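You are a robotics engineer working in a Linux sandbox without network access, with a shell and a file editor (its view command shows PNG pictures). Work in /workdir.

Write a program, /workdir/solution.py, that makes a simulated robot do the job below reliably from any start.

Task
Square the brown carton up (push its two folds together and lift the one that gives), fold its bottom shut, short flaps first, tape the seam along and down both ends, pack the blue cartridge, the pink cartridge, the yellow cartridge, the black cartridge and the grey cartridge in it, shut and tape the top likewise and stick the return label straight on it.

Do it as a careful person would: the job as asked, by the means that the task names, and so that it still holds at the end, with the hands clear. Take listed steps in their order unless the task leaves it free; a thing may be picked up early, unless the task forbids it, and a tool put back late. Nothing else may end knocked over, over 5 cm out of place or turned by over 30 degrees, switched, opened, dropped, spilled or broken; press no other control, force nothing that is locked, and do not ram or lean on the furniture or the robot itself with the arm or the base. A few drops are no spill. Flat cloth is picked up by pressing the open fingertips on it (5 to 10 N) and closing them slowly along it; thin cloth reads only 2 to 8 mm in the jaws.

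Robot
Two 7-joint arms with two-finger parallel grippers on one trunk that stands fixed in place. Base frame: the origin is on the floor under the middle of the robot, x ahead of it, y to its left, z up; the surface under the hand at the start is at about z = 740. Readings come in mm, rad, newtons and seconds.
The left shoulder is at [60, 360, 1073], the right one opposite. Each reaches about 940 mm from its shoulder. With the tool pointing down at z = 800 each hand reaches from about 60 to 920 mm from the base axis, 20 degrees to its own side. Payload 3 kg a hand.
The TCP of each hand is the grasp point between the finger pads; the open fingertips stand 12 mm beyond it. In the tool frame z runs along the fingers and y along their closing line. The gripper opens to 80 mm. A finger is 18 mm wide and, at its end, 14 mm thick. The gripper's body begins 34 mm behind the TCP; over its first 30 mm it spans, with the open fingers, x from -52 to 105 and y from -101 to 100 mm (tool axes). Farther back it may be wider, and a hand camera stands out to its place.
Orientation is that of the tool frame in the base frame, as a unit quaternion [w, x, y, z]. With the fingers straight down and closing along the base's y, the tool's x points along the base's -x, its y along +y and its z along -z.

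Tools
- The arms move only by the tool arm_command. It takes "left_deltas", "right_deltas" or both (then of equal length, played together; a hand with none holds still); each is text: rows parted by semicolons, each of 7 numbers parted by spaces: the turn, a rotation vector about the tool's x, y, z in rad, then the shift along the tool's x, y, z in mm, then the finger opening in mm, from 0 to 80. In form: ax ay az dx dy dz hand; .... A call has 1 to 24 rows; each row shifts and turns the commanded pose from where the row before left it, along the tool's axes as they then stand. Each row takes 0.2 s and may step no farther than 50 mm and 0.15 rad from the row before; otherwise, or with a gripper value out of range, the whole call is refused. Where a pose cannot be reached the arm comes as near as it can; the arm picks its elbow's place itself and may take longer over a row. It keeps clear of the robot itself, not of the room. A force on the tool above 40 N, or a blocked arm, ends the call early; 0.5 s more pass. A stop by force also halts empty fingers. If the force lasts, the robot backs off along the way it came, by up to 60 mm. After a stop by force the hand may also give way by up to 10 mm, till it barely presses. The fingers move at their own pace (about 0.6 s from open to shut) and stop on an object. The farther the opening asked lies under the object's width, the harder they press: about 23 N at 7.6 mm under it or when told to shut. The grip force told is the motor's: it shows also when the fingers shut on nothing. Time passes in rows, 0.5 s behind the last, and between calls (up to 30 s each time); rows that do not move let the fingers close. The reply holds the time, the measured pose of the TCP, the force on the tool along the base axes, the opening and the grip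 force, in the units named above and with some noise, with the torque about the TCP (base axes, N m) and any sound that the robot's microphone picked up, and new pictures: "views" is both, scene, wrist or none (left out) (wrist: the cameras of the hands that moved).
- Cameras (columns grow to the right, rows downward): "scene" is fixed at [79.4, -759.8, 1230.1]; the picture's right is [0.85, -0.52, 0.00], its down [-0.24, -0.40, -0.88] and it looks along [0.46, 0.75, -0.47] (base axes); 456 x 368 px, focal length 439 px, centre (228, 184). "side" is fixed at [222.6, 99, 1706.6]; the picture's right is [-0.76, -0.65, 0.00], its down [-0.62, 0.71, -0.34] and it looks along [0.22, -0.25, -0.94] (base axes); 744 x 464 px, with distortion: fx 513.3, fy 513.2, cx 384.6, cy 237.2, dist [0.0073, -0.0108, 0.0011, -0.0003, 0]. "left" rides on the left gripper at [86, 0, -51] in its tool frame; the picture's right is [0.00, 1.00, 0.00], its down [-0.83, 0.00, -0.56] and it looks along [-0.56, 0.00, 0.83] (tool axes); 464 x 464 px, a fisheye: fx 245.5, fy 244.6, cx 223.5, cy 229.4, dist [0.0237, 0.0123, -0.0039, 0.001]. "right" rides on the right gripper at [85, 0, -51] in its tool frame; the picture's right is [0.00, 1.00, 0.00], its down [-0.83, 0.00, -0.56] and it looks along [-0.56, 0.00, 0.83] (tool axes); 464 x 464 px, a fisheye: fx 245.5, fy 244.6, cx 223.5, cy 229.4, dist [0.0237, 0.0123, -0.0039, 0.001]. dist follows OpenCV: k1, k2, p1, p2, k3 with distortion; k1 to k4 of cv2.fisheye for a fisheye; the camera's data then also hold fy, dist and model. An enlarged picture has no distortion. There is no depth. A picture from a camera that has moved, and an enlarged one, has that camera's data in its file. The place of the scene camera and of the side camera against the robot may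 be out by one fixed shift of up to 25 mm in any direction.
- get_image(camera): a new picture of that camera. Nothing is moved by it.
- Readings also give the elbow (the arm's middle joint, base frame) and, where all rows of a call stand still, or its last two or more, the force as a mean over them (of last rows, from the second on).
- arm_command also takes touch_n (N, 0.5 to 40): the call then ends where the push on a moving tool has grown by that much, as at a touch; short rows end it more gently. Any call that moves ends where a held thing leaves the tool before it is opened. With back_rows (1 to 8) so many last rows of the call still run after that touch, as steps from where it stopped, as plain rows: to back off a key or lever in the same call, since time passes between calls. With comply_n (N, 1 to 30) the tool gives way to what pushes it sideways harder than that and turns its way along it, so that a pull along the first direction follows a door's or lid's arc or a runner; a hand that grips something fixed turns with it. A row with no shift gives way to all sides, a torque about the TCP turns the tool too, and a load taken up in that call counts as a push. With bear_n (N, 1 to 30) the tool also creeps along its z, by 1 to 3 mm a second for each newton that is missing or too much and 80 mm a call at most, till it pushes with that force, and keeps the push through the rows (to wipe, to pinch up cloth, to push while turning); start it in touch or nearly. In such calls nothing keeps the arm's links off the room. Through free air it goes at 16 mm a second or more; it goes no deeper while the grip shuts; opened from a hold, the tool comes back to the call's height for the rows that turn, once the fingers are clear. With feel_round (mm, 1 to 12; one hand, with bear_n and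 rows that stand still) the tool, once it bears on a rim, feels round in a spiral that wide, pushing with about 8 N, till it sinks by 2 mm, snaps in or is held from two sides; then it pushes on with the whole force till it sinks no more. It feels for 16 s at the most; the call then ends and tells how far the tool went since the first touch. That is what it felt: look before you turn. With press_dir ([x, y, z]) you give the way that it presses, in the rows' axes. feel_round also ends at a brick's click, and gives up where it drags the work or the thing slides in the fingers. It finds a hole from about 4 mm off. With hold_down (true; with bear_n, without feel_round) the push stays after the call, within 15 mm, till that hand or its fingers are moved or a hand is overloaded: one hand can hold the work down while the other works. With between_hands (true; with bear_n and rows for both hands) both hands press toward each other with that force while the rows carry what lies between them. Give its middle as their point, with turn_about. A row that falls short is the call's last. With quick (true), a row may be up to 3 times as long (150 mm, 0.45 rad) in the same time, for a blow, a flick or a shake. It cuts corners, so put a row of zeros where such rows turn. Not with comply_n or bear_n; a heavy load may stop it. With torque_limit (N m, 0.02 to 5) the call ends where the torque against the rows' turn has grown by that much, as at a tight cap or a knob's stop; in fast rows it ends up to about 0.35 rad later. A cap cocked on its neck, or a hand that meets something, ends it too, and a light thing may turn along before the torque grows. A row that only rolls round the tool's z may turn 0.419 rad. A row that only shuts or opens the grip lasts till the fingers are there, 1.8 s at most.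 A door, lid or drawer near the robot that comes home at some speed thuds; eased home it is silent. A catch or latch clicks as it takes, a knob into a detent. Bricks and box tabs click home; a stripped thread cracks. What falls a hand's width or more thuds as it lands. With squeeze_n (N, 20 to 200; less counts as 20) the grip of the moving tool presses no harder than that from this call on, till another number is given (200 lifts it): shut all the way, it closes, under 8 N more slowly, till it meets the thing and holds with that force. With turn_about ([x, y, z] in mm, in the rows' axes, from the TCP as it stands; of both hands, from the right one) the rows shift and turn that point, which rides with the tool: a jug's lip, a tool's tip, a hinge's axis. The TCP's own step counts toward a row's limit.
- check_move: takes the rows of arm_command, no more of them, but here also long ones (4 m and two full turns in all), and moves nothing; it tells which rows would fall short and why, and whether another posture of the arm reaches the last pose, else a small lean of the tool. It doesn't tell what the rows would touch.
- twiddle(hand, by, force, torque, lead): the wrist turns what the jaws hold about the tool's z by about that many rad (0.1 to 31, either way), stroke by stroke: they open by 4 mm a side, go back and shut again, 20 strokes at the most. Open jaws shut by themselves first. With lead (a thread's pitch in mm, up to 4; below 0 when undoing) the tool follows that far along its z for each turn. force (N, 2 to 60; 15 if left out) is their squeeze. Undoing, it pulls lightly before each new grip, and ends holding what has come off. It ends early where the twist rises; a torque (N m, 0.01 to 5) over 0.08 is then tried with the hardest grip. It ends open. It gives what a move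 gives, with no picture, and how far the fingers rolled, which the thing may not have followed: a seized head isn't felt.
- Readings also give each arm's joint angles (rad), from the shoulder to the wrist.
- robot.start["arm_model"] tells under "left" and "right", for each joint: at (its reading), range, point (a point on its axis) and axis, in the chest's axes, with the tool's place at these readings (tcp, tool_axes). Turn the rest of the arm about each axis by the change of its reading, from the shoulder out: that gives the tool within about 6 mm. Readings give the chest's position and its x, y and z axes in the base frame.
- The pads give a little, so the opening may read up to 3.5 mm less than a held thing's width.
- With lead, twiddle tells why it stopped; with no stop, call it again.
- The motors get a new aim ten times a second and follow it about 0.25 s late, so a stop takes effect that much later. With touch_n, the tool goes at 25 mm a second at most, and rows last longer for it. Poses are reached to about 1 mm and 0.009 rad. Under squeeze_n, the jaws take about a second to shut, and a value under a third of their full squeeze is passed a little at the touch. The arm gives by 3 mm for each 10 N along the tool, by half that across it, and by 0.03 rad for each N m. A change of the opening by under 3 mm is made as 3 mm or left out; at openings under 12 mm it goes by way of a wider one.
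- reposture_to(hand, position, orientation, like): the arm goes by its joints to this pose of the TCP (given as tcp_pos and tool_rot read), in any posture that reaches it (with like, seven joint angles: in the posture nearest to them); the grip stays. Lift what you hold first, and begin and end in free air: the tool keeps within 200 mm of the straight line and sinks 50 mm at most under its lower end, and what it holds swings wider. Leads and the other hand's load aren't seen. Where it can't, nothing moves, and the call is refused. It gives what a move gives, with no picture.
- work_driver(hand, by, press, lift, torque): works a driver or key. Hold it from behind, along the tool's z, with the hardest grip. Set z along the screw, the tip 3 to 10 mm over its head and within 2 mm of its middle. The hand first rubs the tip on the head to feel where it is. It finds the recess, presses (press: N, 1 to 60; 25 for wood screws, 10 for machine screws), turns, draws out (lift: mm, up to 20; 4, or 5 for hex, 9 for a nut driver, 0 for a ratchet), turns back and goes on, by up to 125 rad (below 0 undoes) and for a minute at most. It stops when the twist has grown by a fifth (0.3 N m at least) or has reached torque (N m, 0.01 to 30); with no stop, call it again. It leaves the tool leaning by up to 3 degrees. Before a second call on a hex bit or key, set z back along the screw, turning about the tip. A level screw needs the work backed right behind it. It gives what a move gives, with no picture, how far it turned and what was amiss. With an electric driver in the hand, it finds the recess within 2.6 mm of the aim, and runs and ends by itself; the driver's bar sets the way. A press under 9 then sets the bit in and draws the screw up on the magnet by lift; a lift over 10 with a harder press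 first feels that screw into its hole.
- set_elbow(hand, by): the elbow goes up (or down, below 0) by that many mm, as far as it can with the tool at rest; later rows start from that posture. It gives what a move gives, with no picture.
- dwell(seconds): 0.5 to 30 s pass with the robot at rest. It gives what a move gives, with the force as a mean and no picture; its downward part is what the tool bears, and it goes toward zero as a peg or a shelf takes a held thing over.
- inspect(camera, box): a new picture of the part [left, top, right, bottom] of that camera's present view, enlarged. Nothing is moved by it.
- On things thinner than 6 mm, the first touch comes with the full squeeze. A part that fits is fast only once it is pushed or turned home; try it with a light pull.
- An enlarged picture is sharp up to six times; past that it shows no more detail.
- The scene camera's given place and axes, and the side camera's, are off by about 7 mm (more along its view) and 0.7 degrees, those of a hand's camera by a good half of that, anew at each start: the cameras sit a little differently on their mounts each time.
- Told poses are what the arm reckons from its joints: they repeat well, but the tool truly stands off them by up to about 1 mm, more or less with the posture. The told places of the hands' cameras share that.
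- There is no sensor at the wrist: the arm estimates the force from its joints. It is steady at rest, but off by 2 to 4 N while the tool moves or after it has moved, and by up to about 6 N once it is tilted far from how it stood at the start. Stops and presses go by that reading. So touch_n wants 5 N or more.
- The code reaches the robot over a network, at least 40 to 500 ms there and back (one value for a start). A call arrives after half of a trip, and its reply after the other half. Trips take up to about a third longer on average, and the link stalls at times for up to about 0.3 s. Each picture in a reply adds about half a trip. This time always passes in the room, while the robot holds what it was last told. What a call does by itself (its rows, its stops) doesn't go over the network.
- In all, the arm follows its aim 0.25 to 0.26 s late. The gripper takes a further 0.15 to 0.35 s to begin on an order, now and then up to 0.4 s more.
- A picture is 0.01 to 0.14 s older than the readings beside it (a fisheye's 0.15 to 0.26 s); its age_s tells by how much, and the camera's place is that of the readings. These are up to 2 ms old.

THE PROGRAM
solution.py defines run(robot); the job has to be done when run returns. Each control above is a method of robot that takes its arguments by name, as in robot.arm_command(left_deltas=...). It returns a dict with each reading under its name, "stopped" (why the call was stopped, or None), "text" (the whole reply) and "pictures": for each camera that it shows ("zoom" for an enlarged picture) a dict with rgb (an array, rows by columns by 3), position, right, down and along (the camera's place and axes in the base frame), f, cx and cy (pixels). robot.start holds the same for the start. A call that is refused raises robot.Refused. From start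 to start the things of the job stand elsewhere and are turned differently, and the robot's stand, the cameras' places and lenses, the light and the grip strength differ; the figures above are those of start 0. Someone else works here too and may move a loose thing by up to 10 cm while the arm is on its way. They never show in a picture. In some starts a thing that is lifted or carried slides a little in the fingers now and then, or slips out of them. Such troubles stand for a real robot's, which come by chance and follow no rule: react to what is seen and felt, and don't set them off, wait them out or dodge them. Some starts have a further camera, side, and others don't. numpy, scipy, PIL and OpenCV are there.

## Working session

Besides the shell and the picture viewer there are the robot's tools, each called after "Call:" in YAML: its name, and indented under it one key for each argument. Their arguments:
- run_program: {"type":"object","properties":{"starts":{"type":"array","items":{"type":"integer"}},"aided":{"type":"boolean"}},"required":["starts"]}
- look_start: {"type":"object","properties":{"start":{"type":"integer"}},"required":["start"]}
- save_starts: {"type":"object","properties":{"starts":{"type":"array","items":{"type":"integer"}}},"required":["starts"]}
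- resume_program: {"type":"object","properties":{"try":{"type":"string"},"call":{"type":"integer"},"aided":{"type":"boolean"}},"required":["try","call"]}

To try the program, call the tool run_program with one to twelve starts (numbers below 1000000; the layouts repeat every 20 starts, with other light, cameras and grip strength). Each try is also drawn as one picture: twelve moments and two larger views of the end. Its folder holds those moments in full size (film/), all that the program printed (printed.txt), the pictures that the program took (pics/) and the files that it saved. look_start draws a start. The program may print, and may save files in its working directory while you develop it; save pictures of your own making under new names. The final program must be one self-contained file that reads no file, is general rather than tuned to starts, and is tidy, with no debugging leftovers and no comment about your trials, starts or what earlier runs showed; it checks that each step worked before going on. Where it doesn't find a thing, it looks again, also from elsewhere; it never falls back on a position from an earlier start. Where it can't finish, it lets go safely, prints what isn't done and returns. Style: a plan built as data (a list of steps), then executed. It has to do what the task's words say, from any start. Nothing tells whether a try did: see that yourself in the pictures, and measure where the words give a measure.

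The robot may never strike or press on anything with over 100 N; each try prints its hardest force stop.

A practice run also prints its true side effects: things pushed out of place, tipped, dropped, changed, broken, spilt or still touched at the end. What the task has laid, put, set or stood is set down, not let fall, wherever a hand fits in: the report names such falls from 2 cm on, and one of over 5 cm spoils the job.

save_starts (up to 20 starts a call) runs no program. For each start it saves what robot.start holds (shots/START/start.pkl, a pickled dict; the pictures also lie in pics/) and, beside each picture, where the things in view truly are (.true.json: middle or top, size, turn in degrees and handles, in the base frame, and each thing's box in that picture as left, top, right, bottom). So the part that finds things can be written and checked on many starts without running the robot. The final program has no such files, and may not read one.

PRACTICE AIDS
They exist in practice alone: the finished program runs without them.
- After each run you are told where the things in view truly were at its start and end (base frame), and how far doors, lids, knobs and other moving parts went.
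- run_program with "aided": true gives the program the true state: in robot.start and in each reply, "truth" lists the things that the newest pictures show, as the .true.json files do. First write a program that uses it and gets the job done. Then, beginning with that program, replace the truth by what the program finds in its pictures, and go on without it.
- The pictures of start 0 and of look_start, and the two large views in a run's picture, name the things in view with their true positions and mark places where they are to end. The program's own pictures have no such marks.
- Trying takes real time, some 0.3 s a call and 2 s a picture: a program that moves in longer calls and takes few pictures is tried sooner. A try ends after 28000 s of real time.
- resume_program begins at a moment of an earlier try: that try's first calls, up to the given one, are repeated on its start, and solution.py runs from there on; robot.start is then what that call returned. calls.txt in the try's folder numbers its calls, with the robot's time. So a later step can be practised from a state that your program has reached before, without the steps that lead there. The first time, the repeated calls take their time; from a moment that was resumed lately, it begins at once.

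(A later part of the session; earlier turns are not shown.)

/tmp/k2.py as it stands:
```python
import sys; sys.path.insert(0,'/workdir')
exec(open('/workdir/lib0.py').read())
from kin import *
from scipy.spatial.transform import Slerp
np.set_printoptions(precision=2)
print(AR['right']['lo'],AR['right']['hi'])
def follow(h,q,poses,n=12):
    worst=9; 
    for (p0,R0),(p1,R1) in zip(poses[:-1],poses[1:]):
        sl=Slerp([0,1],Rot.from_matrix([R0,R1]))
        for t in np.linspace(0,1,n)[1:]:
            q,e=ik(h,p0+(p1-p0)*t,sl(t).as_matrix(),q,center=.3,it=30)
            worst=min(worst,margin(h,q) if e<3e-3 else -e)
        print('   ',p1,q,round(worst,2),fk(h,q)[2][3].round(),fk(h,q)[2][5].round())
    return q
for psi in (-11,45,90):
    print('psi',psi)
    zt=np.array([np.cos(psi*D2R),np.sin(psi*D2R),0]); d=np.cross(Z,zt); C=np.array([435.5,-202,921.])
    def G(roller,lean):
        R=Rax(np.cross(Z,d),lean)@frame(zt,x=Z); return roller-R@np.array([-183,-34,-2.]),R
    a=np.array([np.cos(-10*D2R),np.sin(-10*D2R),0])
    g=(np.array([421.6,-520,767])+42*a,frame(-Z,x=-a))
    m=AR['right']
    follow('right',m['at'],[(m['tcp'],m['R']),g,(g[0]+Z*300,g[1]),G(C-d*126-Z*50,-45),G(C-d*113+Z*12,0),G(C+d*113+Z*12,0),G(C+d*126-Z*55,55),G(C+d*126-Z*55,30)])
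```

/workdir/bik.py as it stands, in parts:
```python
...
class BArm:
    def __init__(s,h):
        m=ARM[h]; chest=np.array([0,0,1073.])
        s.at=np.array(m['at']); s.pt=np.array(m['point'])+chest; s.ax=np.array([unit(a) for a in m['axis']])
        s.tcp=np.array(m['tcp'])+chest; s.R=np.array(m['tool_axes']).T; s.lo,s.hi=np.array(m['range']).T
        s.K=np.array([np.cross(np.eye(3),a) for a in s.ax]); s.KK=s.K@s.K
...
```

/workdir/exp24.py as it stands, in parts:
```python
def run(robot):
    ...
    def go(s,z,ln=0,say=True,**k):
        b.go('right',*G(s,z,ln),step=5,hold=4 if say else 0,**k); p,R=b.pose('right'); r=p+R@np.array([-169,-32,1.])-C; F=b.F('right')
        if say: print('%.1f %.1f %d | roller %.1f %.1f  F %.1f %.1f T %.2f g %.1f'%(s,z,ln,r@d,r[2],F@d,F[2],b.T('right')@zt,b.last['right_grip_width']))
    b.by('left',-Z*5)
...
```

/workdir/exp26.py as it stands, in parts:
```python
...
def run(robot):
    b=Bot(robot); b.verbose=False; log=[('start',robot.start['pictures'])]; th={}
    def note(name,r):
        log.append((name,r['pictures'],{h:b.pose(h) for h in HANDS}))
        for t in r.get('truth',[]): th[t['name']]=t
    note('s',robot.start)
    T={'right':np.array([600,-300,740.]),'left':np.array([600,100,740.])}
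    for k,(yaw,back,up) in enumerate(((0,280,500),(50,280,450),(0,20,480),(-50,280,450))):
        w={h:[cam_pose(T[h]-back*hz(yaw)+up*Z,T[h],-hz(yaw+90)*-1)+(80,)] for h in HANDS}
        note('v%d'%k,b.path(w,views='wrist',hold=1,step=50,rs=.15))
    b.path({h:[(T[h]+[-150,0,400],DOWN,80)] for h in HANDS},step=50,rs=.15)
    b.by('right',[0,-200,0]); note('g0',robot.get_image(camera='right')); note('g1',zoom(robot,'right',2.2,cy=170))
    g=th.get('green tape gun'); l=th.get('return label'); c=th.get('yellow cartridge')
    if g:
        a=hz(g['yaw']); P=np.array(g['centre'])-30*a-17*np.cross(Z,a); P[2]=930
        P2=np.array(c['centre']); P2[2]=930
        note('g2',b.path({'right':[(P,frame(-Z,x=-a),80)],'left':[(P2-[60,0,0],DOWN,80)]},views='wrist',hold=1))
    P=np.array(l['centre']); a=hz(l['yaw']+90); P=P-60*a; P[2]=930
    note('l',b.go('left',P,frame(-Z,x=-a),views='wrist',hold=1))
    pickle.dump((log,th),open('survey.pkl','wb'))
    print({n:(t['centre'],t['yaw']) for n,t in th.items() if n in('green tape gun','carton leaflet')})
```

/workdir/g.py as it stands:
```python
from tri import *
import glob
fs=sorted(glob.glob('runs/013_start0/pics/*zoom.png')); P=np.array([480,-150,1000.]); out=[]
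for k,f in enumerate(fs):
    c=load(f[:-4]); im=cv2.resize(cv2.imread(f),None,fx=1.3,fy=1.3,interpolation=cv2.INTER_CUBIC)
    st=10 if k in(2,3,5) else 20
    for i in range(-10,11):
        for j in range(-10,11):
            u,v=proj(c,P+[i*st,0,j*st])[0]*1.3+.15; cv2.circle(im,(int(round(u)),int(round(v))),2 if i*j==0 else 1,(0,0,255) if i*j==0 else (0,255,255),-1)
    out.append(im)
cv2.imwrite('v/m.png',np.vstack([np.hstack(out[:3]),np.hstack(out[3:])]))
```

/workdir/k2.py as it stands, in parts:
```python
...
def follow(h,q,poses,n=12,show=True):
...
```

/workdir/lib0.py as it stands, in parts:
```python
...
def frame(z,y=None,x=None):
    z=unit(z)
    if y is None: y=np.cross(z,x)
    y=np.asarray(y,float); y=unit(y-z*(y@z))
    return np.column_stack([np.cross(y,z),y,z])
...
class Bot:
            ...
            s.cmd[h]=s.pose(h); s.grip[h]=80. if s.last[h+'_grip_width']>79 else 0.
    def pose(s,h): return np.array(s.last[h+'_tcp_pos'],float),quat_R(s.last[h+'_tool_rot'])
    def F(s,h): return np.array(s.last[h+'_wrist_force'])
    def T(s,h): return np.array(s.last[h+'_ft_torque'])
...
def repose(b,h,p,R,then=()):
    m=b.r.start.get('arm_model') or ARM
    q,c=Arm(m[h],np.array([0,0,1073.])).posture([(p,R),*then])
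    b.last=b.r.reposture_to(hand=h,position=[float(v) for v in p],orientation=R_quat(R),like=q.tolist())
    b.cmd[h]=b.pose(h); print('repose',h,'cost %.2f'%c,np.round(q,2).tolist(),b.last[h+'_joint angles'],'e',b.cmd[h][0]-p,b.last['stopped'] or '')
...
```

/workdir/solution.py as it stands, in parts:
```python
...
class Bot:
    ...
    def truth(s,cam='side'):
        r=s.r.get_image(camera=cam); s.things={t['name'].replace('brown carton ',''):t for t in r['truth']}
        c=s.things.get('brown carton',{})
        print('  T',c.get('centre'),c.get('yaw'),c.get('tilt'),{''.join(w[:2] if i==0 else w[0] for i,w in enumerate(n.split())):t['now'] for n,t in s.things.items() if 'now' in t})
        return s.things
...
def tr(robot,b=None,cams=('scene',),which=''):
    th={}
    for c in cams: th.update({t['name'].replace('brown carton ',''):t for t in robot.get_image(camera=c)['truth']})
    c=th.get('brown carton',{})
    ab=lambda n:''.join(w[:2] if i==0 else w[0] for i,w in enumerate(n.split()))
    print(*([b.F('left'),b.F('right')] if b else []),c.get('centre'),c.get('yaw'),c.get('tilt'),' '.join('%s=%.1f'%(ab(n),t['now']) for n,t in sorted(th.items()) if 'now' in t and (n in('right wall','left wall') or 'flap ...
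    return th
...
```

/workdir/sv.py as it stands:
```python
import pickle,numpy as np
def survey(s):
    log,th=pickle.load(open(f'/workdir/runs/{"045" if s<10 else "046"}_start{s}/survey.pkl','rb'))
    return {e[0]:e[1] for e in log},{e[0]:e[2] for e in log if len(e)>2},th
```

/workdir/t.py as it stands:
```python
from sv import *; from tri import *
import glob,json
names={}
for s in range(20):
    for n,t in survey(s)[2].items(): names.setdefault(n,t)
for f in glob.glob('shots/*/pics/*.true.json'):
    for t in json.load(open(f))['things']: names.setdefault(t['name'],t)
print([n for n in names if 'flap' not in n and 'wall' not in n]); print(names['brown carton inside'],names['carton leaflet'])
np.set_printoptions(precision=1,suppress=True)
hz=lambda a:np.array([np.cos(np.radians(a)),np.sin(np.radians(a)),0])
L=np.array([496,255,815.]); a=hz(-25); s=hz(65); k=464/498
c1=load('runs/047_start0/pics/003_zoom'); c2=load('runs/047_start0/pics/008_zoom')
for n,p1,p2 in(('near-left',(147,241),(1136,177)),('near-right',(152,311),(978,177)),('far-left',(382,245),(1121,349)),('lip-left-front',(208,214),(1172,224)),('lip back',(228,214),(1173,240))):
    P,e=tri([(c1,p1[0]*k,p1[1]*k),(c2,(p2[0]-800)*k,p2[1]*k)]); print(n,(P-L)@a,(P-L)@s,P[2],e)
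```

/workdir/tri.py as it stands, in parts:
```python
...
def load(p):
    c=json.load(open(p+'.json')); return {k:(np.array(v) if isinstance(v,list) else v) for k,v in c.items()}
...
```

```bash
cd /workdir && mkdir -p src old && mv exp*.py k2.py g.py t.py old/ 2>/dev/null; cat > src/a_base.py <<'E'
"""Square up a flat carton, tape its bottom, pack five cartridges, tape its top and label it.

Lengths are in mm, angles in degrees and forces in N, all in the robot's base frame.
"""
import itertools
from collections import namedtuple

import cv2
import numpy as np
from scipy.optimize import least_squares
from scipy.spatial.transform import Rotation

# ------------------------------------------------------------------ sizes

TABLE = 740.0
SAFE = TABLE + 330                  # a hand at this height clears everything on the table
LENGTH, WIDTH, DEPTH = 220.0, 150.0, 102.0      # the carton between its creases
CARD, FLAP = 3.5, 75.0              # thickness of the card, length of a flap
RIM_INVERTED = TABLE + FLAP + DEPTH     # creases of the upper long flaps, bottom up
RIM_UPRIGHT = TABLE + CARD + DEPTH      # the same, standing on its shut bottom
SHORT_DROP = 4.0                    # the short flaps are creased this much lower
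CARTRIDGE = np.array([88.0, 24.0, 40.0])
LABEL = np.array([100.0, 64.0])
TIP = 12.0                          # the fingertips stand this far beyond the TCP
FINGER = 14.0                       # thickness of a fingertip
HANDS = ('left', 'right')
SIDE = {'left': -1, 'right': 1}
X, Y, Z = np.eye(3)


class Trouble(Exception):
    """A step did not work."""


def require(condition, complaint):
    if not condition:
        raise Trouble(complaint)


# ------------------------------------------------------------------ geometry

def sin(angle):
    return np.sin(np.radians(angle))


def cos(angle):
    return np.cos(np.radians(angle))


def wrap(angle, period=360):
    return (angle + period / 2) % period - period / 2


def unit(vector):
    return np.asarray(vector, float) / np.linalg.norm(vector)


def heading(yaw):
    return np.array([cos(yaw), sin(yaw), 0.0])


def yaw_of(vector):
    return np.degrees(np.arctan2(vector[1], vector[0]))


def turn(axis, angle):
    return Rotation.from_rotvec(unit(axis) * np.radians(angle)).as_matrix()


def rotation_vector(matrix):
    return Rotation.from_matrix(matrix).as_rotvec()


def axes(z, x):
    """Orientation with the given z axis and its x axis as near to x as can be."""
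    z = unit(z)
    y = unit(np.cross(z, x))
    return np.column_stack([np.cross(y, z), y, z])


def leaning(toward, tilt, x):
    """Orientation of a hand that points down and leans its wrist toward a direction."""
    return axes(-Z * cos(tilt) - toward * sin(tilt), x)


def sweep(start, end, step):
    return np.linspace(start, end, int(np.ceil(abs(end - start) / step)) + 1)


class Place(namedtuple('Place', 'x y yaw')):
    """A place on the table with its axes: u along the yaw and w to the left of it."""

    @property
    def u(self):
        return heading(self.yaw)

    @property
    def w(self):
        return heading(self.yaw + 90)

    def at(self, u=0.0, w=0.0, z=0.0):
        return np.array([self.x, self.y, z]) + self.u * u + self.w * w

    def shifted(self, u=0.0, w=0.0, yaw=0.0):
        return Place(*self.at(u, w)[:2], self.yaw + yaw)

    def toward(self, other, share):
        return Place(*(a + (b - a) * share for a, b in zip(self, other)))

    def distance(self, other):
        return np.hypot(self.x - other.x, self.y - other.y)


class Pose(namedtuple('Pose', 'p R grip')):
    """Position, orientation and opening of a hand."""

    def moved(self, shift):
        return self._replace(p=self.p + shift)

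    def raised(self, height):
        return self.moved(Z * max(0.0, height - self.p[2]))

    def opened(self, grip):
        return self._replace(grip=grip)

    def point(self, local):
        return self.p + self.R @ local


def pose_with(local, point, R, grip):
    """The pose that puts a point given in the tool frame on a point in the room."""
    return Pose(point - R @ np.asarray(local, float), R, grip)


def tips_on(point, R, grip, normal):
    """The pose in which both fingertips touch a surface with their edges on both sides of a point."""
    edge = -8 * np.clip(normal @ R[:, 0] / 0.15, -1, 1)
    return pose_with((edge, 0, TIP - 1), point, R, grip)


def by_hand(pairs):
    """Turn a list of {hand: pose} into {hand: list of poses}."""
    return {hand: [pair[hand] for pair in pairs] for hand in pairs[0]}


E
cat > src/b_arms.py <<'E'
# ------------------------------------------------------------------ arms

class Kinematics:
    """Chooses postures of one arm that stay away from its joint limits."""

    def __init__(self, model, chest):
        self.rest = np.array(model['at'])
        self.points = np.array(model['point']) + chest
        self.axes = np.array([unit(axis) for axis in model['axis']])
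        self.tcp = np.array(model['tcp']) + chest
        self.tool = np.array(model['tool_axes']).T
        self.low, self.high = np.array(model['range']).T
        self.skew = np.array([np.cross(np.eye(3), axis) for axis in self.axes])

    def forward(self, q):
        """Tool position and orientation, joint points and joint axes for a stack of postures."""
        angle = (q - self.rest)[..., None, None]
        turns = np.eye(3) + np.sin(angle) * self.skew + (1 - np.cos(angle)) * (self.skew @ self.skew)
        R, shift, points, directions = np.tile(np.eye(3), (len(q), 1, 1)), np.zeros((len(q), 3)), [], []
        for i, point in enumerate(self.points):
            points.append(R @ point + shift)
            directions.append(R @ self.axes[i])
            R = R @ turns[:, i]
            shift = points[-1] - R @ point
        return R @ self.tcp + shift, R @ self.tool, np.stack(points, 1), np.stack(directions, 1)

    def strain(self, q):
        """How awkward the postures are, and the gradient of that."""
        near = np.maximum(0, 0.6 - (q - self.low)) - np.maximum(0, 0.6 - (self.high - q))
        gradient = -6 * near
        gradient[:, 2] += 0.4 * q[:, 2]
        return 3 * (near ** 2).sum(1) + 0.2 * q[:, 2] ** 2, gradient

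    def solve(self, pose, q, rounds):
        for k in range(rounds):
            p, R, points, directions = self.forward(q)
            error = np.c_[(pose.p - p) / 300, rotation_vector(pose.R @ R.transpose(0, 2, 1))]
            Jt = np.concatenate([np.cross(directions, p[:, None] - points) / 300, directions], 2)
            J = Jt.transpose(0, 2, 1)
            inverse = Jt @ np.linalg.inv(J @ Jt + 1e-3 * np.eye(6))
            step = inverse @ error[..., None]
            if k < rounds - 4:
                step -= 0.25 * (np.eye(7) - inverse @ J) @ self.strain(q)[1][..., None]
            step = step[..., 0]
            step *= np.minimum(1, 0.4 / (np.abs(step).max(1, keepdims=True) + 1e-9))
            q = np.clip(q + step, self.low + 0.02, self.high - 0.02)
        return q, self.strain(q)[0] + 100 * np.linalg.norm(error, axis=1)

    def posture(self, poses):
        """The best posture in which to begin a path, and the worst strain along the path."""
        wrist = poses[0].point(-200 * Z) - self.points[0]
        swing = np.arctan2(wrist[1], wrist[0]) * self.axes[0, 2]
        seeds = [[swing, 0.3, 0, 2, bend, 1.2, roll] for bend in (-1.3, 0, 1.3) for roll in (-2.6, -0.8, 1.0)]
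        first, worst = self.solve(poses[0], np.array(seeds), 40)
        q = first
        for pose in poses[1:]:
            q, strain = self.solve(pose, q, 16)
            worst = np.maximum(worst, strain)
        return first[worst.argmin()], worst.min()


class Arms:
    """Moves the hands through poses and keeps track of what they were told."""

    def __init__(self, robot):
        self.robot = robot
        self.reading = robot.start
        chest = np.array(robot.start['chest position'], float)
        self.kinematics = {hand: Kinematics(robot.start['arm_model'][hand], chest) for hand in HANDS}
        self.aim = {hand: self.pose(hand) for hand in HANDS}

    def pose(self, hand):
        quaternion = np.roll(self.reading[hand + '_tool_rot'], -1)
        return Pose(np.array(self.reading[hand + '_tcp_pos'], float),
                    Rotation.from_quat(quaternion).as_matrix(), self.width(hand))

    def width(self, hand):
        return float(np.clip(self.reading[hand + '_grip_width'], 0, 80))

    def force(self, hand):
        return np.array(self.reading[hand + '_wrist_force'], float)

    def shoulder(self, hand):
        return self.kinematics[hand].points[0]

    def strain(self, **paths):
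        return max(self.kinematics[hand].posture(path)[1] for hand, path in paths.items())

    def rows(self, paths, step, swing):
        """Cut the paths into rows of equal count for all hands."""
        rows = {hand: [] for hand in paths}
        now = {hand: self.aim[hand] for hand in paths}
        for goals in zip(*paths.values()):
            goals = dict(zip(paths, goals))
            turns = {hand: rotation_vector(now[hand].R.T @ goals[hand].R) for hand in paths}
            count = int(np.ceil(max(max(np.linalg.norm(goals[hand].p - now[hand].p) / step,
                                        np.linalg.norm(turns[hand]) / swing, 1) for hand in paths)))
            for hand, goal in goals.items():
                R, part = now[hand].R, turns[hand] / count
                for _ in range(count):
                    rows[hand].append([*part, *R.T @ (goal.p - now[hand].p) / count, goal.grip])
                    R = R @ Rotation.from_rotvec(part).as_matrix()
            now = goals
        return rows

    def move(self, step=40, swing=0.14, hold=0, touch=None, **paths):
        """Move one hand or both through poses. With touch, tell whether they met something."""
        paths = {hand: [path] if isinstance(path, Pose) else list(path) for hand, path in paths.items()}
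        rows = self.rows(paths, step, swing)
        for hand, path in paths.items():
            rows[hand] += [[0] * 6 + [path[-1].grip]] * hold
        options = {'touch_n': touch} if touch else {}
        for i in range(0, len(rows[hand]), 24):
            text = {hand + '_deltas': ';'.join(' '.join('%.5f' % v for v in row) for row in rows[hand][i:i + 24])
                    for hand in paths}
            self.reading = self.robot.arm_command(views='none', **text, **options)
            if self.reading['stopped']:
                for hand in HANDS:
                    grip = rows[hand][i][-1] if hand in paths else self.aim[hand].grip
                    self.aim[hand] = self.pose(hand).opened(grip)
                require(touch and 'as much as was asked' in self.reading['stopped'], self.reading['stopped'])
                return True
        for hand, path in paths.items():
            self.aim[hand] = path[-1]
        for hand in paths:
            self.check_arrival(hand)
        return False

    def check_arrival(self, hand):
        pose, aim = self.pose(hand), self.aim[hand]
        give = np.linalg.norm(self.force(hand))
        if (np.linalg.norm(pose.p - aim.p) > 6 + 0.5 * give
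                or np.linalg.norm(rotation_vector(pose.R.T @ aim.R)) > 0.08 + 0.003 * give):
            self.aim[hand] = pose.opened(aim.grip)
            raise Trouble('the %s hand fell short of its pose' % hand)

    def shift(self, shift, *hands, **options):
        return self.move(**{hand: self.aim[hand].moved(shift) for hand in hands}, **options)

    def grip(self, hand, opening):
        self.move(**{hand: self.aim[hand].opened(opening)}, hold=4)
        return self.width(hand)

    def rise(self, *hands, height=SAFE):
        low = {hand: self.aim[hand].raised(height) for hand in hands if self.aim[hand].p[2] < height - 1}
        if low:
            self.move(**low)

    def swing_to(self, hand, pose, then=()):
        """Go through free air to a pose, in a posture that suits the poses that follow."""
        posture, _ = self.kinematics[hand].posture([pose, *then])
        quaternion = np.roll(Rotation.from_matrix(pose.R).as_quat(), 1)
        grip = self.aim[hand].grip
        self.reading = self.robot.reposture_to(hand=hand, position=pose.p.tolist(),
                                               orientation=quaternion.tolist(), like=posture.tolist())
        if self.reading['stopped']:
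            self.aim[hand] = self.pose(hand).opened(grip)
            raise Trouble(self.reading['stopped'])
        self.aim[hand] = pose.opened(grip)
        self.check_arrival(hand)

    def park(self, *hands):
        self.rise(*hands)
        for hand in hands:
            home = Pose(self.shoulder(hand) * [1, 1.15, 0] + [400, 0, SAFE + 20], axes(-Z, -X), 80)
            if np.linalg.norm(self.aim[hand].p - home.p) > 1:
                self.swing_to(hand, home)

    def approach(self, height=SAFE, **paths):
        """Bring the hands over the beginnings of their paths and down onto them."""
        self.rise(*paths, height=height)
        if len(paths) > 1:
            self.park('right')
        for hand, path in paths.items():
            self.swing_to(hand, path[0].raised(height), path[::max(1, len(path) // 8)] + path[-1:])
        self.move(**{hand: path[0] for hand, path in paths.items()})


E
python3 - <<'E'
import pickle
s=pickle.load(open('/workdir/shots/3/start.pkl','rb'))
print([k for k in s]); print(s.get('chest position'), s.get('chest'))
import numpy as np
from sv import *
for i in range(20):
    s=pickle.load(open(f'/workdir/shots/{i}/start.pkl','rb')); th=survey(i)[2]
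    print(i,[v for k,v in s.items() if 'chest' in k][0],th['blue cartridge']['foot_top_z'],th['return label']['centre'][2],s['left_tcp_pos'],s['right_tcp_pos'],list(s['pictures']))
E
```

```text
['stopped', 'text', 'time_s', 'left_tcp_pos', 'left_tool_rot', 'left_wrist_force', 'left_ft_torque', 'left_grip_width', 'left_finger_force', 'left_joint angles', 'left_elbow', 'right_tcp_pos', 'right_tool_rot', 'right_wrist_force', 'right_ft_torque', 'right_grip_width', 'right_finger_force', 'right_joint angles', 'right_elbow', 'chest position', 'chest axes', 'pictures', 'arm_model']
[0.2, -0.1, 1073.0] None
0 [0.1, 0.1, 1073.0] [744.0, 784.0] 815.0 [625.4, 298.3, 1047.2] [542.1, -214.9, 1067.1] ['scene', 'right', 'left', 'side']
1 [-0.0, 0.1, 1073.0] [744.0, 784.0] 815.0 [615.2, 198.6, 1026.3] [602.8, -317.1, 1083.1] ['scene', 'right', 'left', 'side']
2 [0.0, -0.0, 1073.0] [744.0, 784.0] 815.0 [540.5, 167.1, 997.3] [481.5, -195.5, 985.0] ['scene', 'right', 'left', 'side']
3 [0.2, -0.1, 1073.0] [744.0, 784.0] 815.0 [571.4, 221.0, 1038.5] [474.6, -198.7, 1027.6] ['scene', 'right', 'left', 'side']
4 [-0.1, 0.1, 1073.1] [744.0, 784.0] 815.0 [571.1, 215.6, 1063.0] [591.3, -183.2, 1055.0] ['scene', 'right', 'left', 'side']
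5 [0.1, 0.0, 1073.2] [744.0, 784.0] 815.0 [483.4, 41.7, 1013.6] [488.6, -409.2, 1024.2] ['scene', 'right', 'left', 'side']
6 [0.1, 0.1, 1072.9] [744.0, 784.0] 815.0 [515.8, 172.0, 999.9] [610.8, -232.2, 1018.6] ['scene', 'right', 'left', 'side']
7 [-0.0, -0.0, 1073.0] [744.0, 784.0] 815.0 [545.9, 132.6, 987.8] [466.5, -289.3, 1024.6] ['scene', 'right', 'left', 'side']
8 [0.1, -0.0, 1072.9] [744.0, 784.0] 815.0 [595.8, 208.3, 1068.5] [526.7, -352.2, 1003.3] ['scene', 'right', 'left', 'side']
9 [0.2, -0.2, 1072.9] [744.0, 784.0] 815.0 [636.0, 174.9, 1016.3] [532.7, -202.8, 984.0] ['scene', 'right', 'left', 'side']
10 [0.0, -0.0, 1073.0] [744.0, 784.0] 815.0 [614.2, 238.0, 1049.5] [568.8, -236.3, 1024.0] ['scene', 'right', 'left', 'side']
11 [-0.0, -0.0, 1073.1] [744.0, 784.0] 815.0 [615.3, 158.6, 994.7] [527.3, -329.5, 1020.6] ['scene', 'right', 'left', 'side']
12 [-0.1, 0.1, 1073.0] [744.0, 784.0] 815.0 [532.4, 206.4, 1066.7] [515.1, -274.4, 994.3] ['scene', 'right', 'left', 'side']
13 [0.0, -0.1, 1073.0] [744.0, 784.0] 815.0 [497.2, 388.3, 1085.3] [493.8, -144.1, 1005.1] ['scene', 'right', 'left', 'side']
14 [-0.0, 0.2, 1073.0] [744.0, 784.0] 815.0 [590.1, 295.6, 1071.1] [490.1, -175.3, 988.0] ['scene', 'right', 'left', 'side']
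15 [0.0, -0.0, 1073.1] [744.0, 784.0] 815.0 [632.5, 110.6, 1026.2] [582.5, -300.9, 979.0] ['scene', 'right', 'left', 'side']
16 [-0.1, -0.1, 1072.9] [744.0, 784.0] 815.0 [475.1, 211.9, 998.6] [491.7, -177.5, 992.6] ['scene', 'right', 'left', 'side']
17 [-0.1, 0.1, 1073.1] [744.0, 784.0] 815.0 [513.8, 234.2, 1060.9] [517.9, -253.5, 1071.1] ['scene', 'right', 'left', 'side']
18 [0.1, -0.1, 1073.0] [744.0, 784.0] 815.0 [542.7, 203.5, 999.3] [602.0, -236.1, 1016.3] ['scene', 'right', 'left', 'side']
19 [-0.1, -0.1, 1073.0] [744.0, 784.0] 815.0 [528.0, 305.2, 987.6] [649.0, -193.8, 1037.7] ['scene', 'right', 'left', 'side']
```

```bash
cd /workdir && cat > src/d_poses.py <<'E'
# ------------------------------------------------------------------ where the hands go

def pressing_flat(flat, lift):
    """Fingertips of both hands on top of the flat carton."""
    return {hand: pose_with(TIP * Z, flat.at(100 * side, 0, TABLE + 11.3 + 1.3 * side + lift),
                            axes(-Z, side * flat.u), 60) for hand, side in SIDE.items()}


def fold_line(angle):
    """Where along the flat carton its rising fold is kept while it opens."""
    return (LENGTH + WIDTH) / 2 + np.interp(angle, [35, 60], [0, 20])


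def backstop(flat, angle, squeeze):
    """The left hand against the fold that stays on the table."""
    tilt = max(0, angle - 50)
    u = fold_line(angle) - LENGTH - WIDTH * cos(angle) + squeeze
    return pose_with((-9, 0, TIP), flat.at(u, 0, TABLE + 2 + 18 * sin(tilt)), leaning(-flat.u, tilt, -flat.u), 50)


def between_folds(flat, angle, squeeze):
    """Both hands against the two folds of the carton, which is opened to an angle."""
    fold = flat.at(fold_line(angle) - squeeze / 2, 0, TABLE + 9 + WIDTH * sin(angle))
    return {'left': backstop(flat, angle, squeeze / 2), 'right': pose_with((-9, 0, 0), fold, axes(-Z, flat.u), 50)}


def astride_fold(flat, crease, angle, press, grip=16):
    """The right fingers astride the raised fold, whose wall is hinged at u = crease."""
    steep = np.interp(angle, [25, 55], [72, 60])
    inset = 16 / sin(steep) if angle < steep else 16 * (sin(steep) + cos(steep) * cos(angle) / sin(angle))
    u = crease + (WIDTH - press) * cos(angle) + CARD * sin(angle) - inset
    roof = flat.at(u, 0, TABLE + 2 * CARD + (WIDTH - press) * sin(angle))
    return pose_with((0, grip / 2, TIP), roof, leaning(flat.u, 90 - steep, -flat.w), grip)


def standing_up(tube, angle, goal, hand, skew):
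    """A pinch on the upper bottom flap of the lying carton, and the way that stands it up at goal."""
    side = SIDE[hand]
    ahead = tube.w * cos(skew) - side * tube.u * sin(skew)
    flap = tube.at(WIDTH * cos(angle) + 50 * side, 10 - DEPTH / 2 - FLAP, TABLE + 1.5 * CARD + WIDTH * sin(angle))
    pinch = Pose(flap, axes(ahead, side * tube.u), 0)
    middle = tube.shifted(WIDTH / 2 * cos(angle))
    path = []
    for share in np.linspace(0, 1, 13):
        place, pitch = middle.toward(goal, share), 90 * share
        R = turn(Z, place.yaw - tube.yaw) @ turn(tube.u, -pitch)
        height = TABLE + 15 + (CARD + WIDTH / 2) * cos(pitch) + (DEPTH / 2 + FLAP) * sin(pitch)
        offset = pinch.p - middle.at(z=TABLE + CARD + WIDTH / 2)
        path.append(Pose(place.at(z=height) + R @ offset, R @ pinch.R, 0))
    return pinch, path


def on_flap(hinge, inward, x, angle, reach, tilt, grip, face=1, gap=0):
    """The inner fingertip on the outer (face 1) or inner (face -1) side of a flap that leans inward by angle."""
    R = leaning(-inward, tilt, x)
    inner = np.sign(R[:, 1] @ inward)
    along = inward * sin(angle) + Z * cos(angle)
    normal = face * (Z * sin(angle) - inward * cos(angle))
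    if face > 0 and angle < -tilt:
        edge = hinge + along * FLAP + normal * CARD / 2 - inward * gap
        return pose_with((0, inner * (grip / 2 + FINGER), TIP - 15), edge, R, grip)
    clear = (CARD if face > 0 else 0) + FINGER / 2 * abs(R[:, 1] @ normal) + gap
    return pose_with((0, inner * (grip + FINGER) / 2, TIP), hinge + along * reach + normal * clear, R, grip)


def on_short_flaps(box, rim, shear, angle, gap=0):
    across = box.w * sin(shear) + box.u * cos(shear)
    reach, tilt = np.interp(angle, [90, 130], [50, 42]), np.interp(angle, [110, 152], [25, 15])
    return {hand: on_flap(box.at(side * LENGTH / 2, 0, rim - SHORT_DROP), -side * np.cross(across, Z), -across,
                          angle, reach, tilt, 80, gap=gap) for hand, side in SIDE.items()}


def on_long_flaps(box, rim, angle, gap=0):
    reach = np.interp(angle, [-15, 20, 70], [60, 48, 40])
    tilt, grip = np.interp(angle, [-20, 15], [15, 35]), np.interp(angle, [-70, -25], [10, 80])
    return {hand: on_flap(box.at(0, side * WIDTH / 2, rim), -side * box.w, side * box.u,
                          angle, reach, tilt, grip, gap=gap) for hand, side in SIDE.items()}


def inside_long_flaps(box, rim, angle, gap=0):
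    tilt, grip = np.interp(angle, [-70, -30], [15, 25]), np.interp(angle, [-90, -30], [40, 80])
    return {hand: on_flap(box.at(0, side * WIDTH / 2, rim), -side * box.w, side * box.u,
                          angle, 55, tilt, grip, face=-1, gap=gap) for hand, side in SIDE.items()}


def squeezing(box, height, gap, ends):
    """Both hands against the end walls or the long walls of the carton."""
    across, half = (box.u, LENGTH / 2) if ends else (box.w, WIDTH / 2)
    return {hand: tips_on(box.at(z=height) + side * across * (half + CARD + gap),
                          leaning(side * across, 15, side * across), 60, side * across)
            for hand, side in SIDE.items()}


def rolling(box, height, gap, pitch, roll):
    """Both hands against the end walls, pitched down from level and rolled about the carton's length."""
    poses = {}
    for hand, side in SIDE.items():
        out = side * box.u
        R = turn(box.u, roll) @ leaning(out, 90 - pitch, out * sin(pitch) - Z * cos(pitch))
        poses[hand] = tips_on(box.at(side * (LENGTH / 2 + CARD + gap), 0, height), R, 60, out)
    return poses


def holding_flaps(box, rim, angle, lift=0):
    """The left fingertips on both long flaps at the end of the seam."""
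    height = rim + 56 * cos(angle) + CARD * sin(angle) + lift
    grip = min(80, 2 * (WIDTH / 2 - 56 * sin(angle) + CARD * cos(angle)))
    return tips_on(box.at(95, 0, height), leaning(box.u, 40, -box.u), grip, Z)


def holding_side(box, rim, lift, back=0):
    """The left fingertips on top of the carton, beside the seam."""
    return tips_on(box.at(20, -58 - back, rim + CARD + lift), leaning(-box.w, 60, Z), 60, Z)


ROLLER = np.array([223.0, -32.0, 29.0])     # in the gun's frame: from the handle's middle, on the table
ROLLER_RADIUS = 12.0
GUN_GRASP = Pose(np.array([54.0, 0.0, 30.0]), axes(-Z, -X), 0)


def gun_lying(place, grasp, lift=0):
    """The right hand on the gun that lies on the table."""
    R = turn(Z, place.yaw)
    return Pose(place.at(z=TABLE + lift) + R @ grasp.p, R @ grasp.R, 0)


def gun_working(box, rim, grasp, along, height, lean):
    """The right hand with the gun's roller over the seam, its handle leaning ahead."""
    R = turn(box.w, lean) @ axes(box.w, -Z)
    return Pose(box.at(along, 0, rim + CARD + height) + R @ (grasp.p - ROLLER), R @ grasp.R, 0)


PACK_PITCH = 36.0


def cartridge_pinch(place, toward):
    """A slanted pinch near one upper corner of a cartridge, so that its other end can hang low."""
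    along = place.u * np.sign(place.u @ toward)
    return Pose(place.at(z=TABLE + 36) - 30 * along, leaning(-along, PACK_PITCH, along), 42)


def label_pinch(label, back, lift, grip):
    """The left fingers at the end of the label that stands out of its feeder."""
    return Pose(label.at(-46 - back, 0, TABLE + 78 + lift), leaning(-label.u, 30, -label.w), grip)


E
cat > src/e_job.py <<'E'
# ------------------------------------------------------------------ the job

class Job:
    def __init__(self, robot):
        self.arms = Arms(robot)
        self.eyes = Eyes(robot, self.arms)
        self.rim = RIM_INVERTED
        self.shear = 90.0
        self.grasp = GUN_GRASP

    def survey(self):
        self.carton, self.gun, self.cartridges, self.label, self.spot = self.eyes.survey()

    def centre_flat(self):
        arms, flat = self.arms, self.eyes.flat(self.carton)
        goal = self.spot._replace(yaw=-90)
        way = [pressing_flat(flat.toward(goal, share), -2.5) for share in np.linspace(0, 1, 6)]
        arms.approach(**by_hand([pressing_flat(flat, 15), *way]))
        arms.move(**way[0], step=4, hold=2)
        arms.move(**by_hand(way[1:]), step=15, swing=0.05)
        arms.move(**pressing_flat(goal, 60))
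        self.carton = goal

    def square(self):
        arms, flat = self.arms, self.eyes.flat(self.carton)
        squeezes = {2: 23, 7: 23, 12: 20, 20: 14, 30: 10, 40: 7, 50: 6, 60: 5, 70: 5, 80: 5}
        opening = [between_folds(flat, angle, squeeze) for angle, squeeze in squeezes.items()]
        arms.approach(**by_hand([between_folds(flat, 2, -20), *opening]))
        arms.move(**opening[0], step=3, hold=2)
        arms.move(**opening[1], step=2, hold=1)
        arms.move(**by_hand(opening[2:]), step=6, hold=2)
        arms.move(**by_hand([between_folds(flat, angle, 0) for angle in (70, 60, 50, 40, 32, 25)]), step=10)
        arms.shift(flat.u * 8, 'right')
        self.carton = flat

    def overfold(self):
        arms, flat = self.arms, self.carton

        def crease(angle):
            return fold_line(angle) - WIDTH * cos(angle)

        presses = {25: 0, 35: 0, 45: 1, 60: 3, 70: 5, 78: 6.5}
        rising = [{'left': backstop(flat, angle, 0), 'right': astride_fold(flat, crease(angle), angle, press)}
                  for angle, press in presses.items()]
        presses = {90: 6.5, 100: 6.5, 110: 6, 120: 4, 128: 2, 135: 0}
        over = [astride_fold(flat, crease(78), angle, press) for angle, press in presses.items()]
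        presses = {120: 1, 110: 3, 100: 4, 90: 4, 84: 1}
        back = [astride_fold(flat, crease(78) + 10, angle, press) for angle, press in presses.items()]
        astride = astride_fold(flat, crease(25), 25, 0, 45)
        arms.approach(right=[astride.moved(Z * 50), *over])
        arms.move(right=astride, step=10)
        arms.move(right=[rising[0]['right']] * 3)
        arms.move(**by_hand(rising), step=5)
        arms.move(left=[arms.aim['left'].moved(flat.u * -30 + Z * 40), arms.aim['left'].moved(flat.u * -80 + Z * 200)])
        arms.move(right=over, step=5, hold=3)
        arms.move(right=back, step=6, hold=2)
        arms.shift(Z * 15 + flat.u * 8, 'right', step=3)
        arms.park('right')
        self.carton = flat.shifted(crease(78) + 10 - LENGTH / 2)

    def stand_up(self):
        arms = self.arms
        tube, self.shear = self.eyes.tube(self.carton)
        pinch, way = standing_up(tube, self.shear, self.spot, 'left', 30)
        ready = pinch.moved(-45 * pinch.R[:, 2]).opened(40)
        arms.approach(left=[ready, *way])
        arms.move(left=pinch.opened(40), step=12)
        require(2 < arms.grip('left', 0) < 6, 'the flap is not between the fingers')
        arms.move(left=way, step=25, swing=0.1)
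        arms.shift(Z * -20, 'left', step=3, touch=6)
        arms.grip('left', 30)
        arms.shift(Z * 30, 'left')
        arms.rise('left')
        self.carton = self.spot

    def fold_short(self):
        arms = self.arms
        box, self.shear = self.eyes.box(self.carton, self.rim)[:2]
        way = [on_short_flaps(box, self.rim, np.interp(angle, [30, 90], [self.shear, 90]), angle)
               for angle in sweep(0, 152, 8)]
        arms.approach(**by_hand([on_short_flaps(box, self.rim, self.shear, 0, gap=20), *way]))
        arms.move(**by_hand(way), step=8, hold=2)
        arms.move(**by_hand(way[:7:-1]), step=12)
        arms.rise(*HANDS)
        self.carton = box

    def fold_long(self):
        arms = self.arms
        box, _, _, start = self.eyes.box(self.carton, self.rim)
        way = [on_long_flaps(box, self.rim, angle) for angle in sweep(start, 92, 8)]
        arms.approach(**by_hand([on_long_flaps(box, self.rim, start, gap=15), *way]))
        arms.move(**by_hand(way), step=7, hold=2)
        arms.move(**by_hand([on_long_flaps(box, self.rim, angle) for angle in sweep(84, 25, 10)]), step=12)
        arms.rise(*HANDS)
        self.carton = box

    def taping_place(self):
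        """Where the carton has to stand for the right arm to run the gun over it and down both ends."""
        place = self.spot
        offset = place.at() - self.arms.shoulder('right')
        swing = np.interp(np.hypot(*offset[:2]), [370, 430, 480, 530, 580], [125, 116, 107, 85, 65])
        return place._replace(yaw=yaw_of(offset) + swing - 270)

    def slide_to(self, goal):
        arms = self.arms
        box = self.eyes.box(self.carton, self.rim)[0]
        height = self.rim - 26
        places = [box.toward(goal, share) for share in np.linspace(0, 1, 9)]
        ways = {ends: [squeezing(place, height, -2.5, ends) for place in places] for ends in (True, False)}
        ends = min(ways, key=lambda ends: arms.strain(**by_hand(ways[ends][::4])))
        arms.approach(**by_hand([squeezing(box, height, 18, ends), *ways[ends]]))
        arms.move(**ways[ends][0], step=5, hold=2)
        arms.move(**by_hand(ways[ends]), step=20, swing=0.1, hold=2)
        arms.move(**squeezing(goal, height, 20, ends), step=6)
        arms.rise(*HANDS)
        self.carton = goal

    def turn_for_taping(self):
        self.slide_to(self.taping_place())

    def turn_back(self):
        self.slide_to(self.spot)

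    def take_gun(self):
        arms = self.arms
        arms.park('left')
        self.gun = self.eyes.gun(self.gun)
        grasp = gun_lying(self.gun, GUN_GRASP).opened(45)
        arms.approach(right=[grasp.moved(Z * 50), grasp])
        arms.move(right=grasp, step=15)
        require(17 < arms.grip('right', 0) < 26, 'the handle is not between the fingers')
        arms.shift(Z * 30, 'right', step=8)
        arms.rise('right')

    def tape(self):
        arms, rim = self.arms, self.rim
        box, _, _, start = self.eyes.box(self.carton, rim)

        def gun(along, height, lean):
            return gun_working(box, rim, self.grasp, along, height, lean)

        wall = LENGTH / 2 + CARD + ROLLER_RADIUS
        first = [gun(-wall - 15, 60, -30), gun(-wall - 12, -38, -30), gun(-wall + 4, -38, -30), gun(-wall + 4, -8, -30),
                 gun(-wall - 5, -4, -30), gun(-wall - 5, 22, -30), gun(-106, 22, 5)]
        top = [gun(-106, 10, 5), gun(10, 10, 5), gun(106, 10, 5)]
        last = [gun(106, 22, 5), gun(wall + 6, 22, 65), gun(wall + 6, -6, 65), gun(wall - 2, -8, 65), gun(wall - 2, -40, 65)]
        arms.swing_to('right', gun(-60, 130, 0), first + top + last)
        arms.move(right=first[0])
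        shutting = [holding_flaps(box, rim, angle) for angle in sweep(start, 90, 4)]
        arms.approach(left=[holding_flaps(box, rim, start, 12), *shutting])
        arms.move(left=shutting + [holding_flaps(box, rim, 90, -8)], step=5, hold=2)
        arms.move(right=first[1], step=15)
        arms.move(right=first[2:5], step=3, hold=1)
        arms.move(right=first[5:], step=10)
        arms.move(right=top[0], step=4, hold=2)
        arms.move(right=top[1], step=8, hold=2)
        arms.shift(Z * 40, 'left', step=10)
        arms.shift(Z * 40 - box.w * 170, 'left')
        arms.move(left=[holding_side(box, rim, 60, 70), holding_side(box, rim, 15)])
        arms.move(left=holding_side(box, rim, -4), step=5, hold=2)
        arms.move(right=top[2], step=8, hold=2)
        arms.move(right=last[:3], step=10)
        arms.move(right=last[3], step=3, hold=2)
        arms.move(right=last[4], step=3, hold=2)
        arms.move(right=[gun(wall + 4, -50, 65), gun(wall + 4, -50, 35)], step=4, swing=0.08, hold=2)
        arms.move(right=[gun(wall + 40, -50, 35), gun(wall + 40, 60, 10), gun(60, 130, 0)], step=15)
        arms.move(left=[holding_side(box, rim, 30), holding_side(box, rim, 120, 100)])
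        arms.park('left')
        self.carton = box

    def return_gun(self):
        arms = self.arms
        home = gun_lying(self.gun, self.grasp)
        arms.approach(right=[home.moved(Z * 15), home])
        arms.move(right=home.moved(Z * -3), step=3, touch=6)
        arms.grip('right', 45)
        arms.shift(Z * 50, 'right', step=15)
        arms.rise('right')

    def flip(self):
        arms = self.arms
        box, goal = self.eyes.box(self.carton, self.rim)[0], self.spot
        low, high, down = RIM_INVERTED + CARD - 62, TABLE + 195, TABLE + 62
        options = []
        for roll in (180, -180):
            way = [rolling(box, np.interp(pitch, [0, 45], [high, low + 25]), -3, pitch, 0) for pitch in (45, 30, 15, 0)]
            way += [rolling(box.toward(goal, share), high, -3, 0, roll * share) for share in np.linspace(0, 1, 13)[1:]]
            way += [rolling(goal, np.interp(pitch, [-25, 0], [down + 25, high]), -3, pitch, roll) for pitch in (-12, -25)]
            options.append((arms.strain(**by_hand(way[::2])), roll, way))
        _, roll, way = min(options, key=lambda option: option[0])
        arms.approach(**by_hand([rolling(box, low, 18, 45, 0), *way]))
        arms.move(**rolling(box, low, -3, 45, 0), step=5, hold=2)
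        arms.move(**by_hand(way), step=20, swing=0.12, hold=2)
        arms.move(**rolling(goal, down, -3, -25, roll), step=4, hold=2)
        arms.move(**by_hand([rolling(goal, down + rise, gap, -25, roll) for rise, gap in ((0, 5), (25, 25))]), step=6)
        arms.rise(*HANDS)
        self.carton, self.rim = goal, RIM_UPRIGHT

    def spread(self):
        arms = self.arms
        box = self.eyes.box(self.carton, self.rim)[0]
        way = [inside_long_flaps(box, self.rim, angle) for angle in sweep(0, -140, 8)]
        arms.approach(**by_hand([inside_long_flaps(box, self.rim, 0, gap=18), *way]))
        arms.move(**by_hand(way), step=8, hold=2)
        arms.move(**by_hand(way[:7:-1]), step=12)
        arms.rise(*HANDS)
        self.carton = box


PLAN = [
    ('find the things', Job.survey),
    ('slide the flat carton clear', Job.centre_flat),
    ('open the carton', Job.square),
    ('square the carton', Job.overfold),
    ('stand the carton bottom up', Job.stand_up),
    ('fold the short bottom flaps', Job.fold_short),
    ('fold the long bottom flaps', Job.fold_long),
    ('turn the carton for taping', Job.turn_for_taping),
    ('take the tape gun', Job.take_gun),
    ('tape the bottom', Job.tape),
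    ('put the tape gun back', Job.return_gun),
    ('turn the carton back', Job.turn_back),
    ('turn the carton over', Job.flip),
    ('spread the long top flaps', Job.spread),
]
E
cat > src/t_truth.py <<'E'
class Eyes:
    def __init__(s, robot, arms): s.robot, s.arms = robot, arms
    def th(s): return dev_truth(s.robot)
    def survey(s):
        th = {t['name'].replace('brown carton ',''): t for t in s.robot.start['truth']}
        return s.flat(None), Place(421.6, -520, -10), {}, None, Place(470, -215, -105)
    def flat(s, guess):
        c = s.th()['brown carton']; return Place(*c['centre'][:2], c['yaw']).shifted(75)
    def tube(s, guess):
        t = s.th(); c = t['brown carton']; return Place(*c['centre'][:2], c['yaw']), t['left wall']['now']
    def box(s, guess, rim): return true_box(s.th(), guess, rim)
    def gun(s, guess):
        g = s.th().get('green tape gun')
        return Place(*g['centre'][:2], g['yaw']).shifted(-84.7, -17) if g else guess


E
cat > src/z_dev.py <<'E'


# ---- dev harness
import pickle, base64, traceback, zlib
np.set_printoptions(precision=1, suppress=True, linewidth=200)
def dev_truth(robot, cams=('scene', 'side')):
    th = {}
    for c in cams:
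        if c in ('side',) and not DEV.get('side', True): continue
        try: th.update({t['name'].replace('brown carton ', ''): t for t in robot.get_image(camera=c).get('truth', [])})
        except Exception: DEV['side'] = False
    return th
def true_box(t, guess, rim):
    c = t['brown carton']; k = 'bottom' if rim > 880 else 'top'
    th = (t.get('left wall') or t.get('right wall'))['now']
    yaw = guess.yaw + wrap(c['yaw'] - guess.yaw, 180); p = np.array(c['centre'], float)
    m = (p + np.array(t['back wall']['centre'])) / 2
    box = Place(m[0], m[1], yaw); b = np.array(t['back wall']['centre']) - p
    e = b * np.sign(b @ box.w); shear = np.degrees(np.arctan2(e @ box.w, e @ box.u))
    f = lambda *n: np.mean([t[x % k]['now'] for x in n if x % k in t] or [np.nan])
    return box, shear, f('left %s flap', 'right %s flap'), f('front %s flap', 'back %s flap')
def dev_state(robot):
    th = dev_truth(robot); c = th.get('brown carton', {})
    ab = lambda n: ''.join(w[0] for w in n.split())
    print('   T', c.get('centre'), c.get('yaw'), c.get('tilt'), ' '.join('%s=%.0f' % (ab(n), t['now']) for n, t in sorted(th.items()) if 'now' in t and (n == 'left wall' or 'flap' in n and abs(t['now']) > 2)))
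    return th
class Counting:
    def __init__(s, robot, n): s._r, s.n = robot, n; s.start = dict(robot.start); s.Refused = robot.Refused
    def __getattr__(s, name):
        f = getattr(s._r, name)
        def g(**k):
            s.n += 1
            r = f(**k)
            if DEV.get('v') and name in ('arm_command', 'reposture_to'):
                hs = [h for h in HANDS if h + '_deltas' in k or k.get('hand') == h]
                if DEV['v'] > 1 or max(np.linalg.norm(r[h + '_wrist_force']) for h in hs) > 6 or r['stopped']:
                    print('  ', s.n, *['%s %s F%s g%.1f' % (h[0], np.round(r[h + '_tcp_pos']).astype(int), np.round(r[h + '_wrist_force']).astype(int), r[h + '_grip_width']) for h in hs], (r['stopped'] or '')[:90])
            return r
        return g
def snapshot(job, robot):
    keep = lambda o: {k: v for k, v in vars(o).items() if k not in ('arms', 'eyes', 'robot')}
    return zlib.compress(pickle.dumps(plain((robot.n, keep(job), keep(job.eyes), job.arms.aim, {k: v for k, v in job.arms.reading.items() if k not in ('pictures', 'text', 'truth', 'arm_model')}, robot.start['arm_model']))))
def plain(o):
    if isinstance(o, tuple) and hasattr(o, '_fields'): return ('__nt', type(o).__name__, [plain(x) for x in o])
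    if isinstance(o, dict): return {k: plain(v) for k, v in o.items()}
    if isinstance(o, (list, tuple)): return type(o)(plain(x) for x in o)
    return o
def rich(o):
    if isinstance(o, tuple) and len(o) == 3 and isinstance(o[0], str) and o[0] == '__nt': return globals()[o[1]](*[rich(x) for x in o[2]])
    if isinstance(o, dict): return {k: rich(v) for k, v in o.items()}
    if isinstance(o, (list, tuple)): return type(o)(rich(x) for x in o)
    return o
def run(robot):
    robot = Counting(robot, 0); first = DEV.get('first', 0)
    if DEV.get('state'):
        robot.n, js, es, aim, reading, model = rich(pickle.loads(zlib.decompress(base64.b64decode(DEV['state']))))
        robot.start.update(reading); robot.start['arm_model'] = model; robot.start.setdefault('chest position', [0, 0, 1073.])
    job = Job(robot)
    if DEV.get('state'):
        vars(job).update(js); vars(job.eyes).update(es); job.arms.aim = aim
    for i, (name, step, *args) in list(enumerate(PLAN))[first:DEV.get('last', 99) + 1]:
        open('state_%d.bin' % i, 'wb').write(snapshot(job, robot))
        print('#%d %s @%d' % (i, name, robot.n))
        try: step(job, *args)
        except Exception as e:
            print('FAILED', robot.n, repr(e)[:300], [(f.name, f.lineno) for f in traceback.extract_tb(e.__traceback__)][1:]); dev_state(robot); return
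        if DEV.get('truth', 1): dev_state(robot)
    open('state_%d.bin' % (i + 1 if first <= DEV.get('last', 99) else first), 'wb').write(snapshot(job, robot))
    if 'extra' in globals(): extra(job, robot)
E
cat > build.py <<'E'
#!/usr/bin/env python3
"""build.py [truth] [from=RUN:STEP] [last=N] [v=1] [x=extra.py]"""
import sys,glob,base64,pickle,zlib
a=dict((x.split('=')+['1'])[:2] for x in sys.argv[1:])
rd=lambda n:open('/workdir/src/'+n+'.py').read()
parts=['a_base','b_arms','t_truth' if 'truth' in a else 'c_eyes','d_poses','e_job']
s=''.join(map(rd,parts))
if 'final' in a: s+=rd('f_run')
else:
    dev={k:int(a[k]) for k in('last','v','tr') if k in a}
    if 'tr' in dev: dev['truth']=dev.pop('tr')
    if 'from' in a:
        r,st=a['from'].split(':'); d=glob.glob('/workdir/runs/'+r+'*')[0]; b=open(f'{d}/state_{st}.bin','rb').read()
        dev.update(first=int(st),state=base64.b64encode(b).decode()); print('resume',d.split('/')[-1],pickle.loads(zlib.decompress(b))[0])
    s+='\nDEV=%r\n'%dev+rd('z_dev')+(open(a['x']).read() if 'x' in a else '')
open('/workdir/solution.py','w').write(s); compile(s,'s','exec')
E
chmod +x build.py; ./build.py truth v=1
```

```text
(no output)
```

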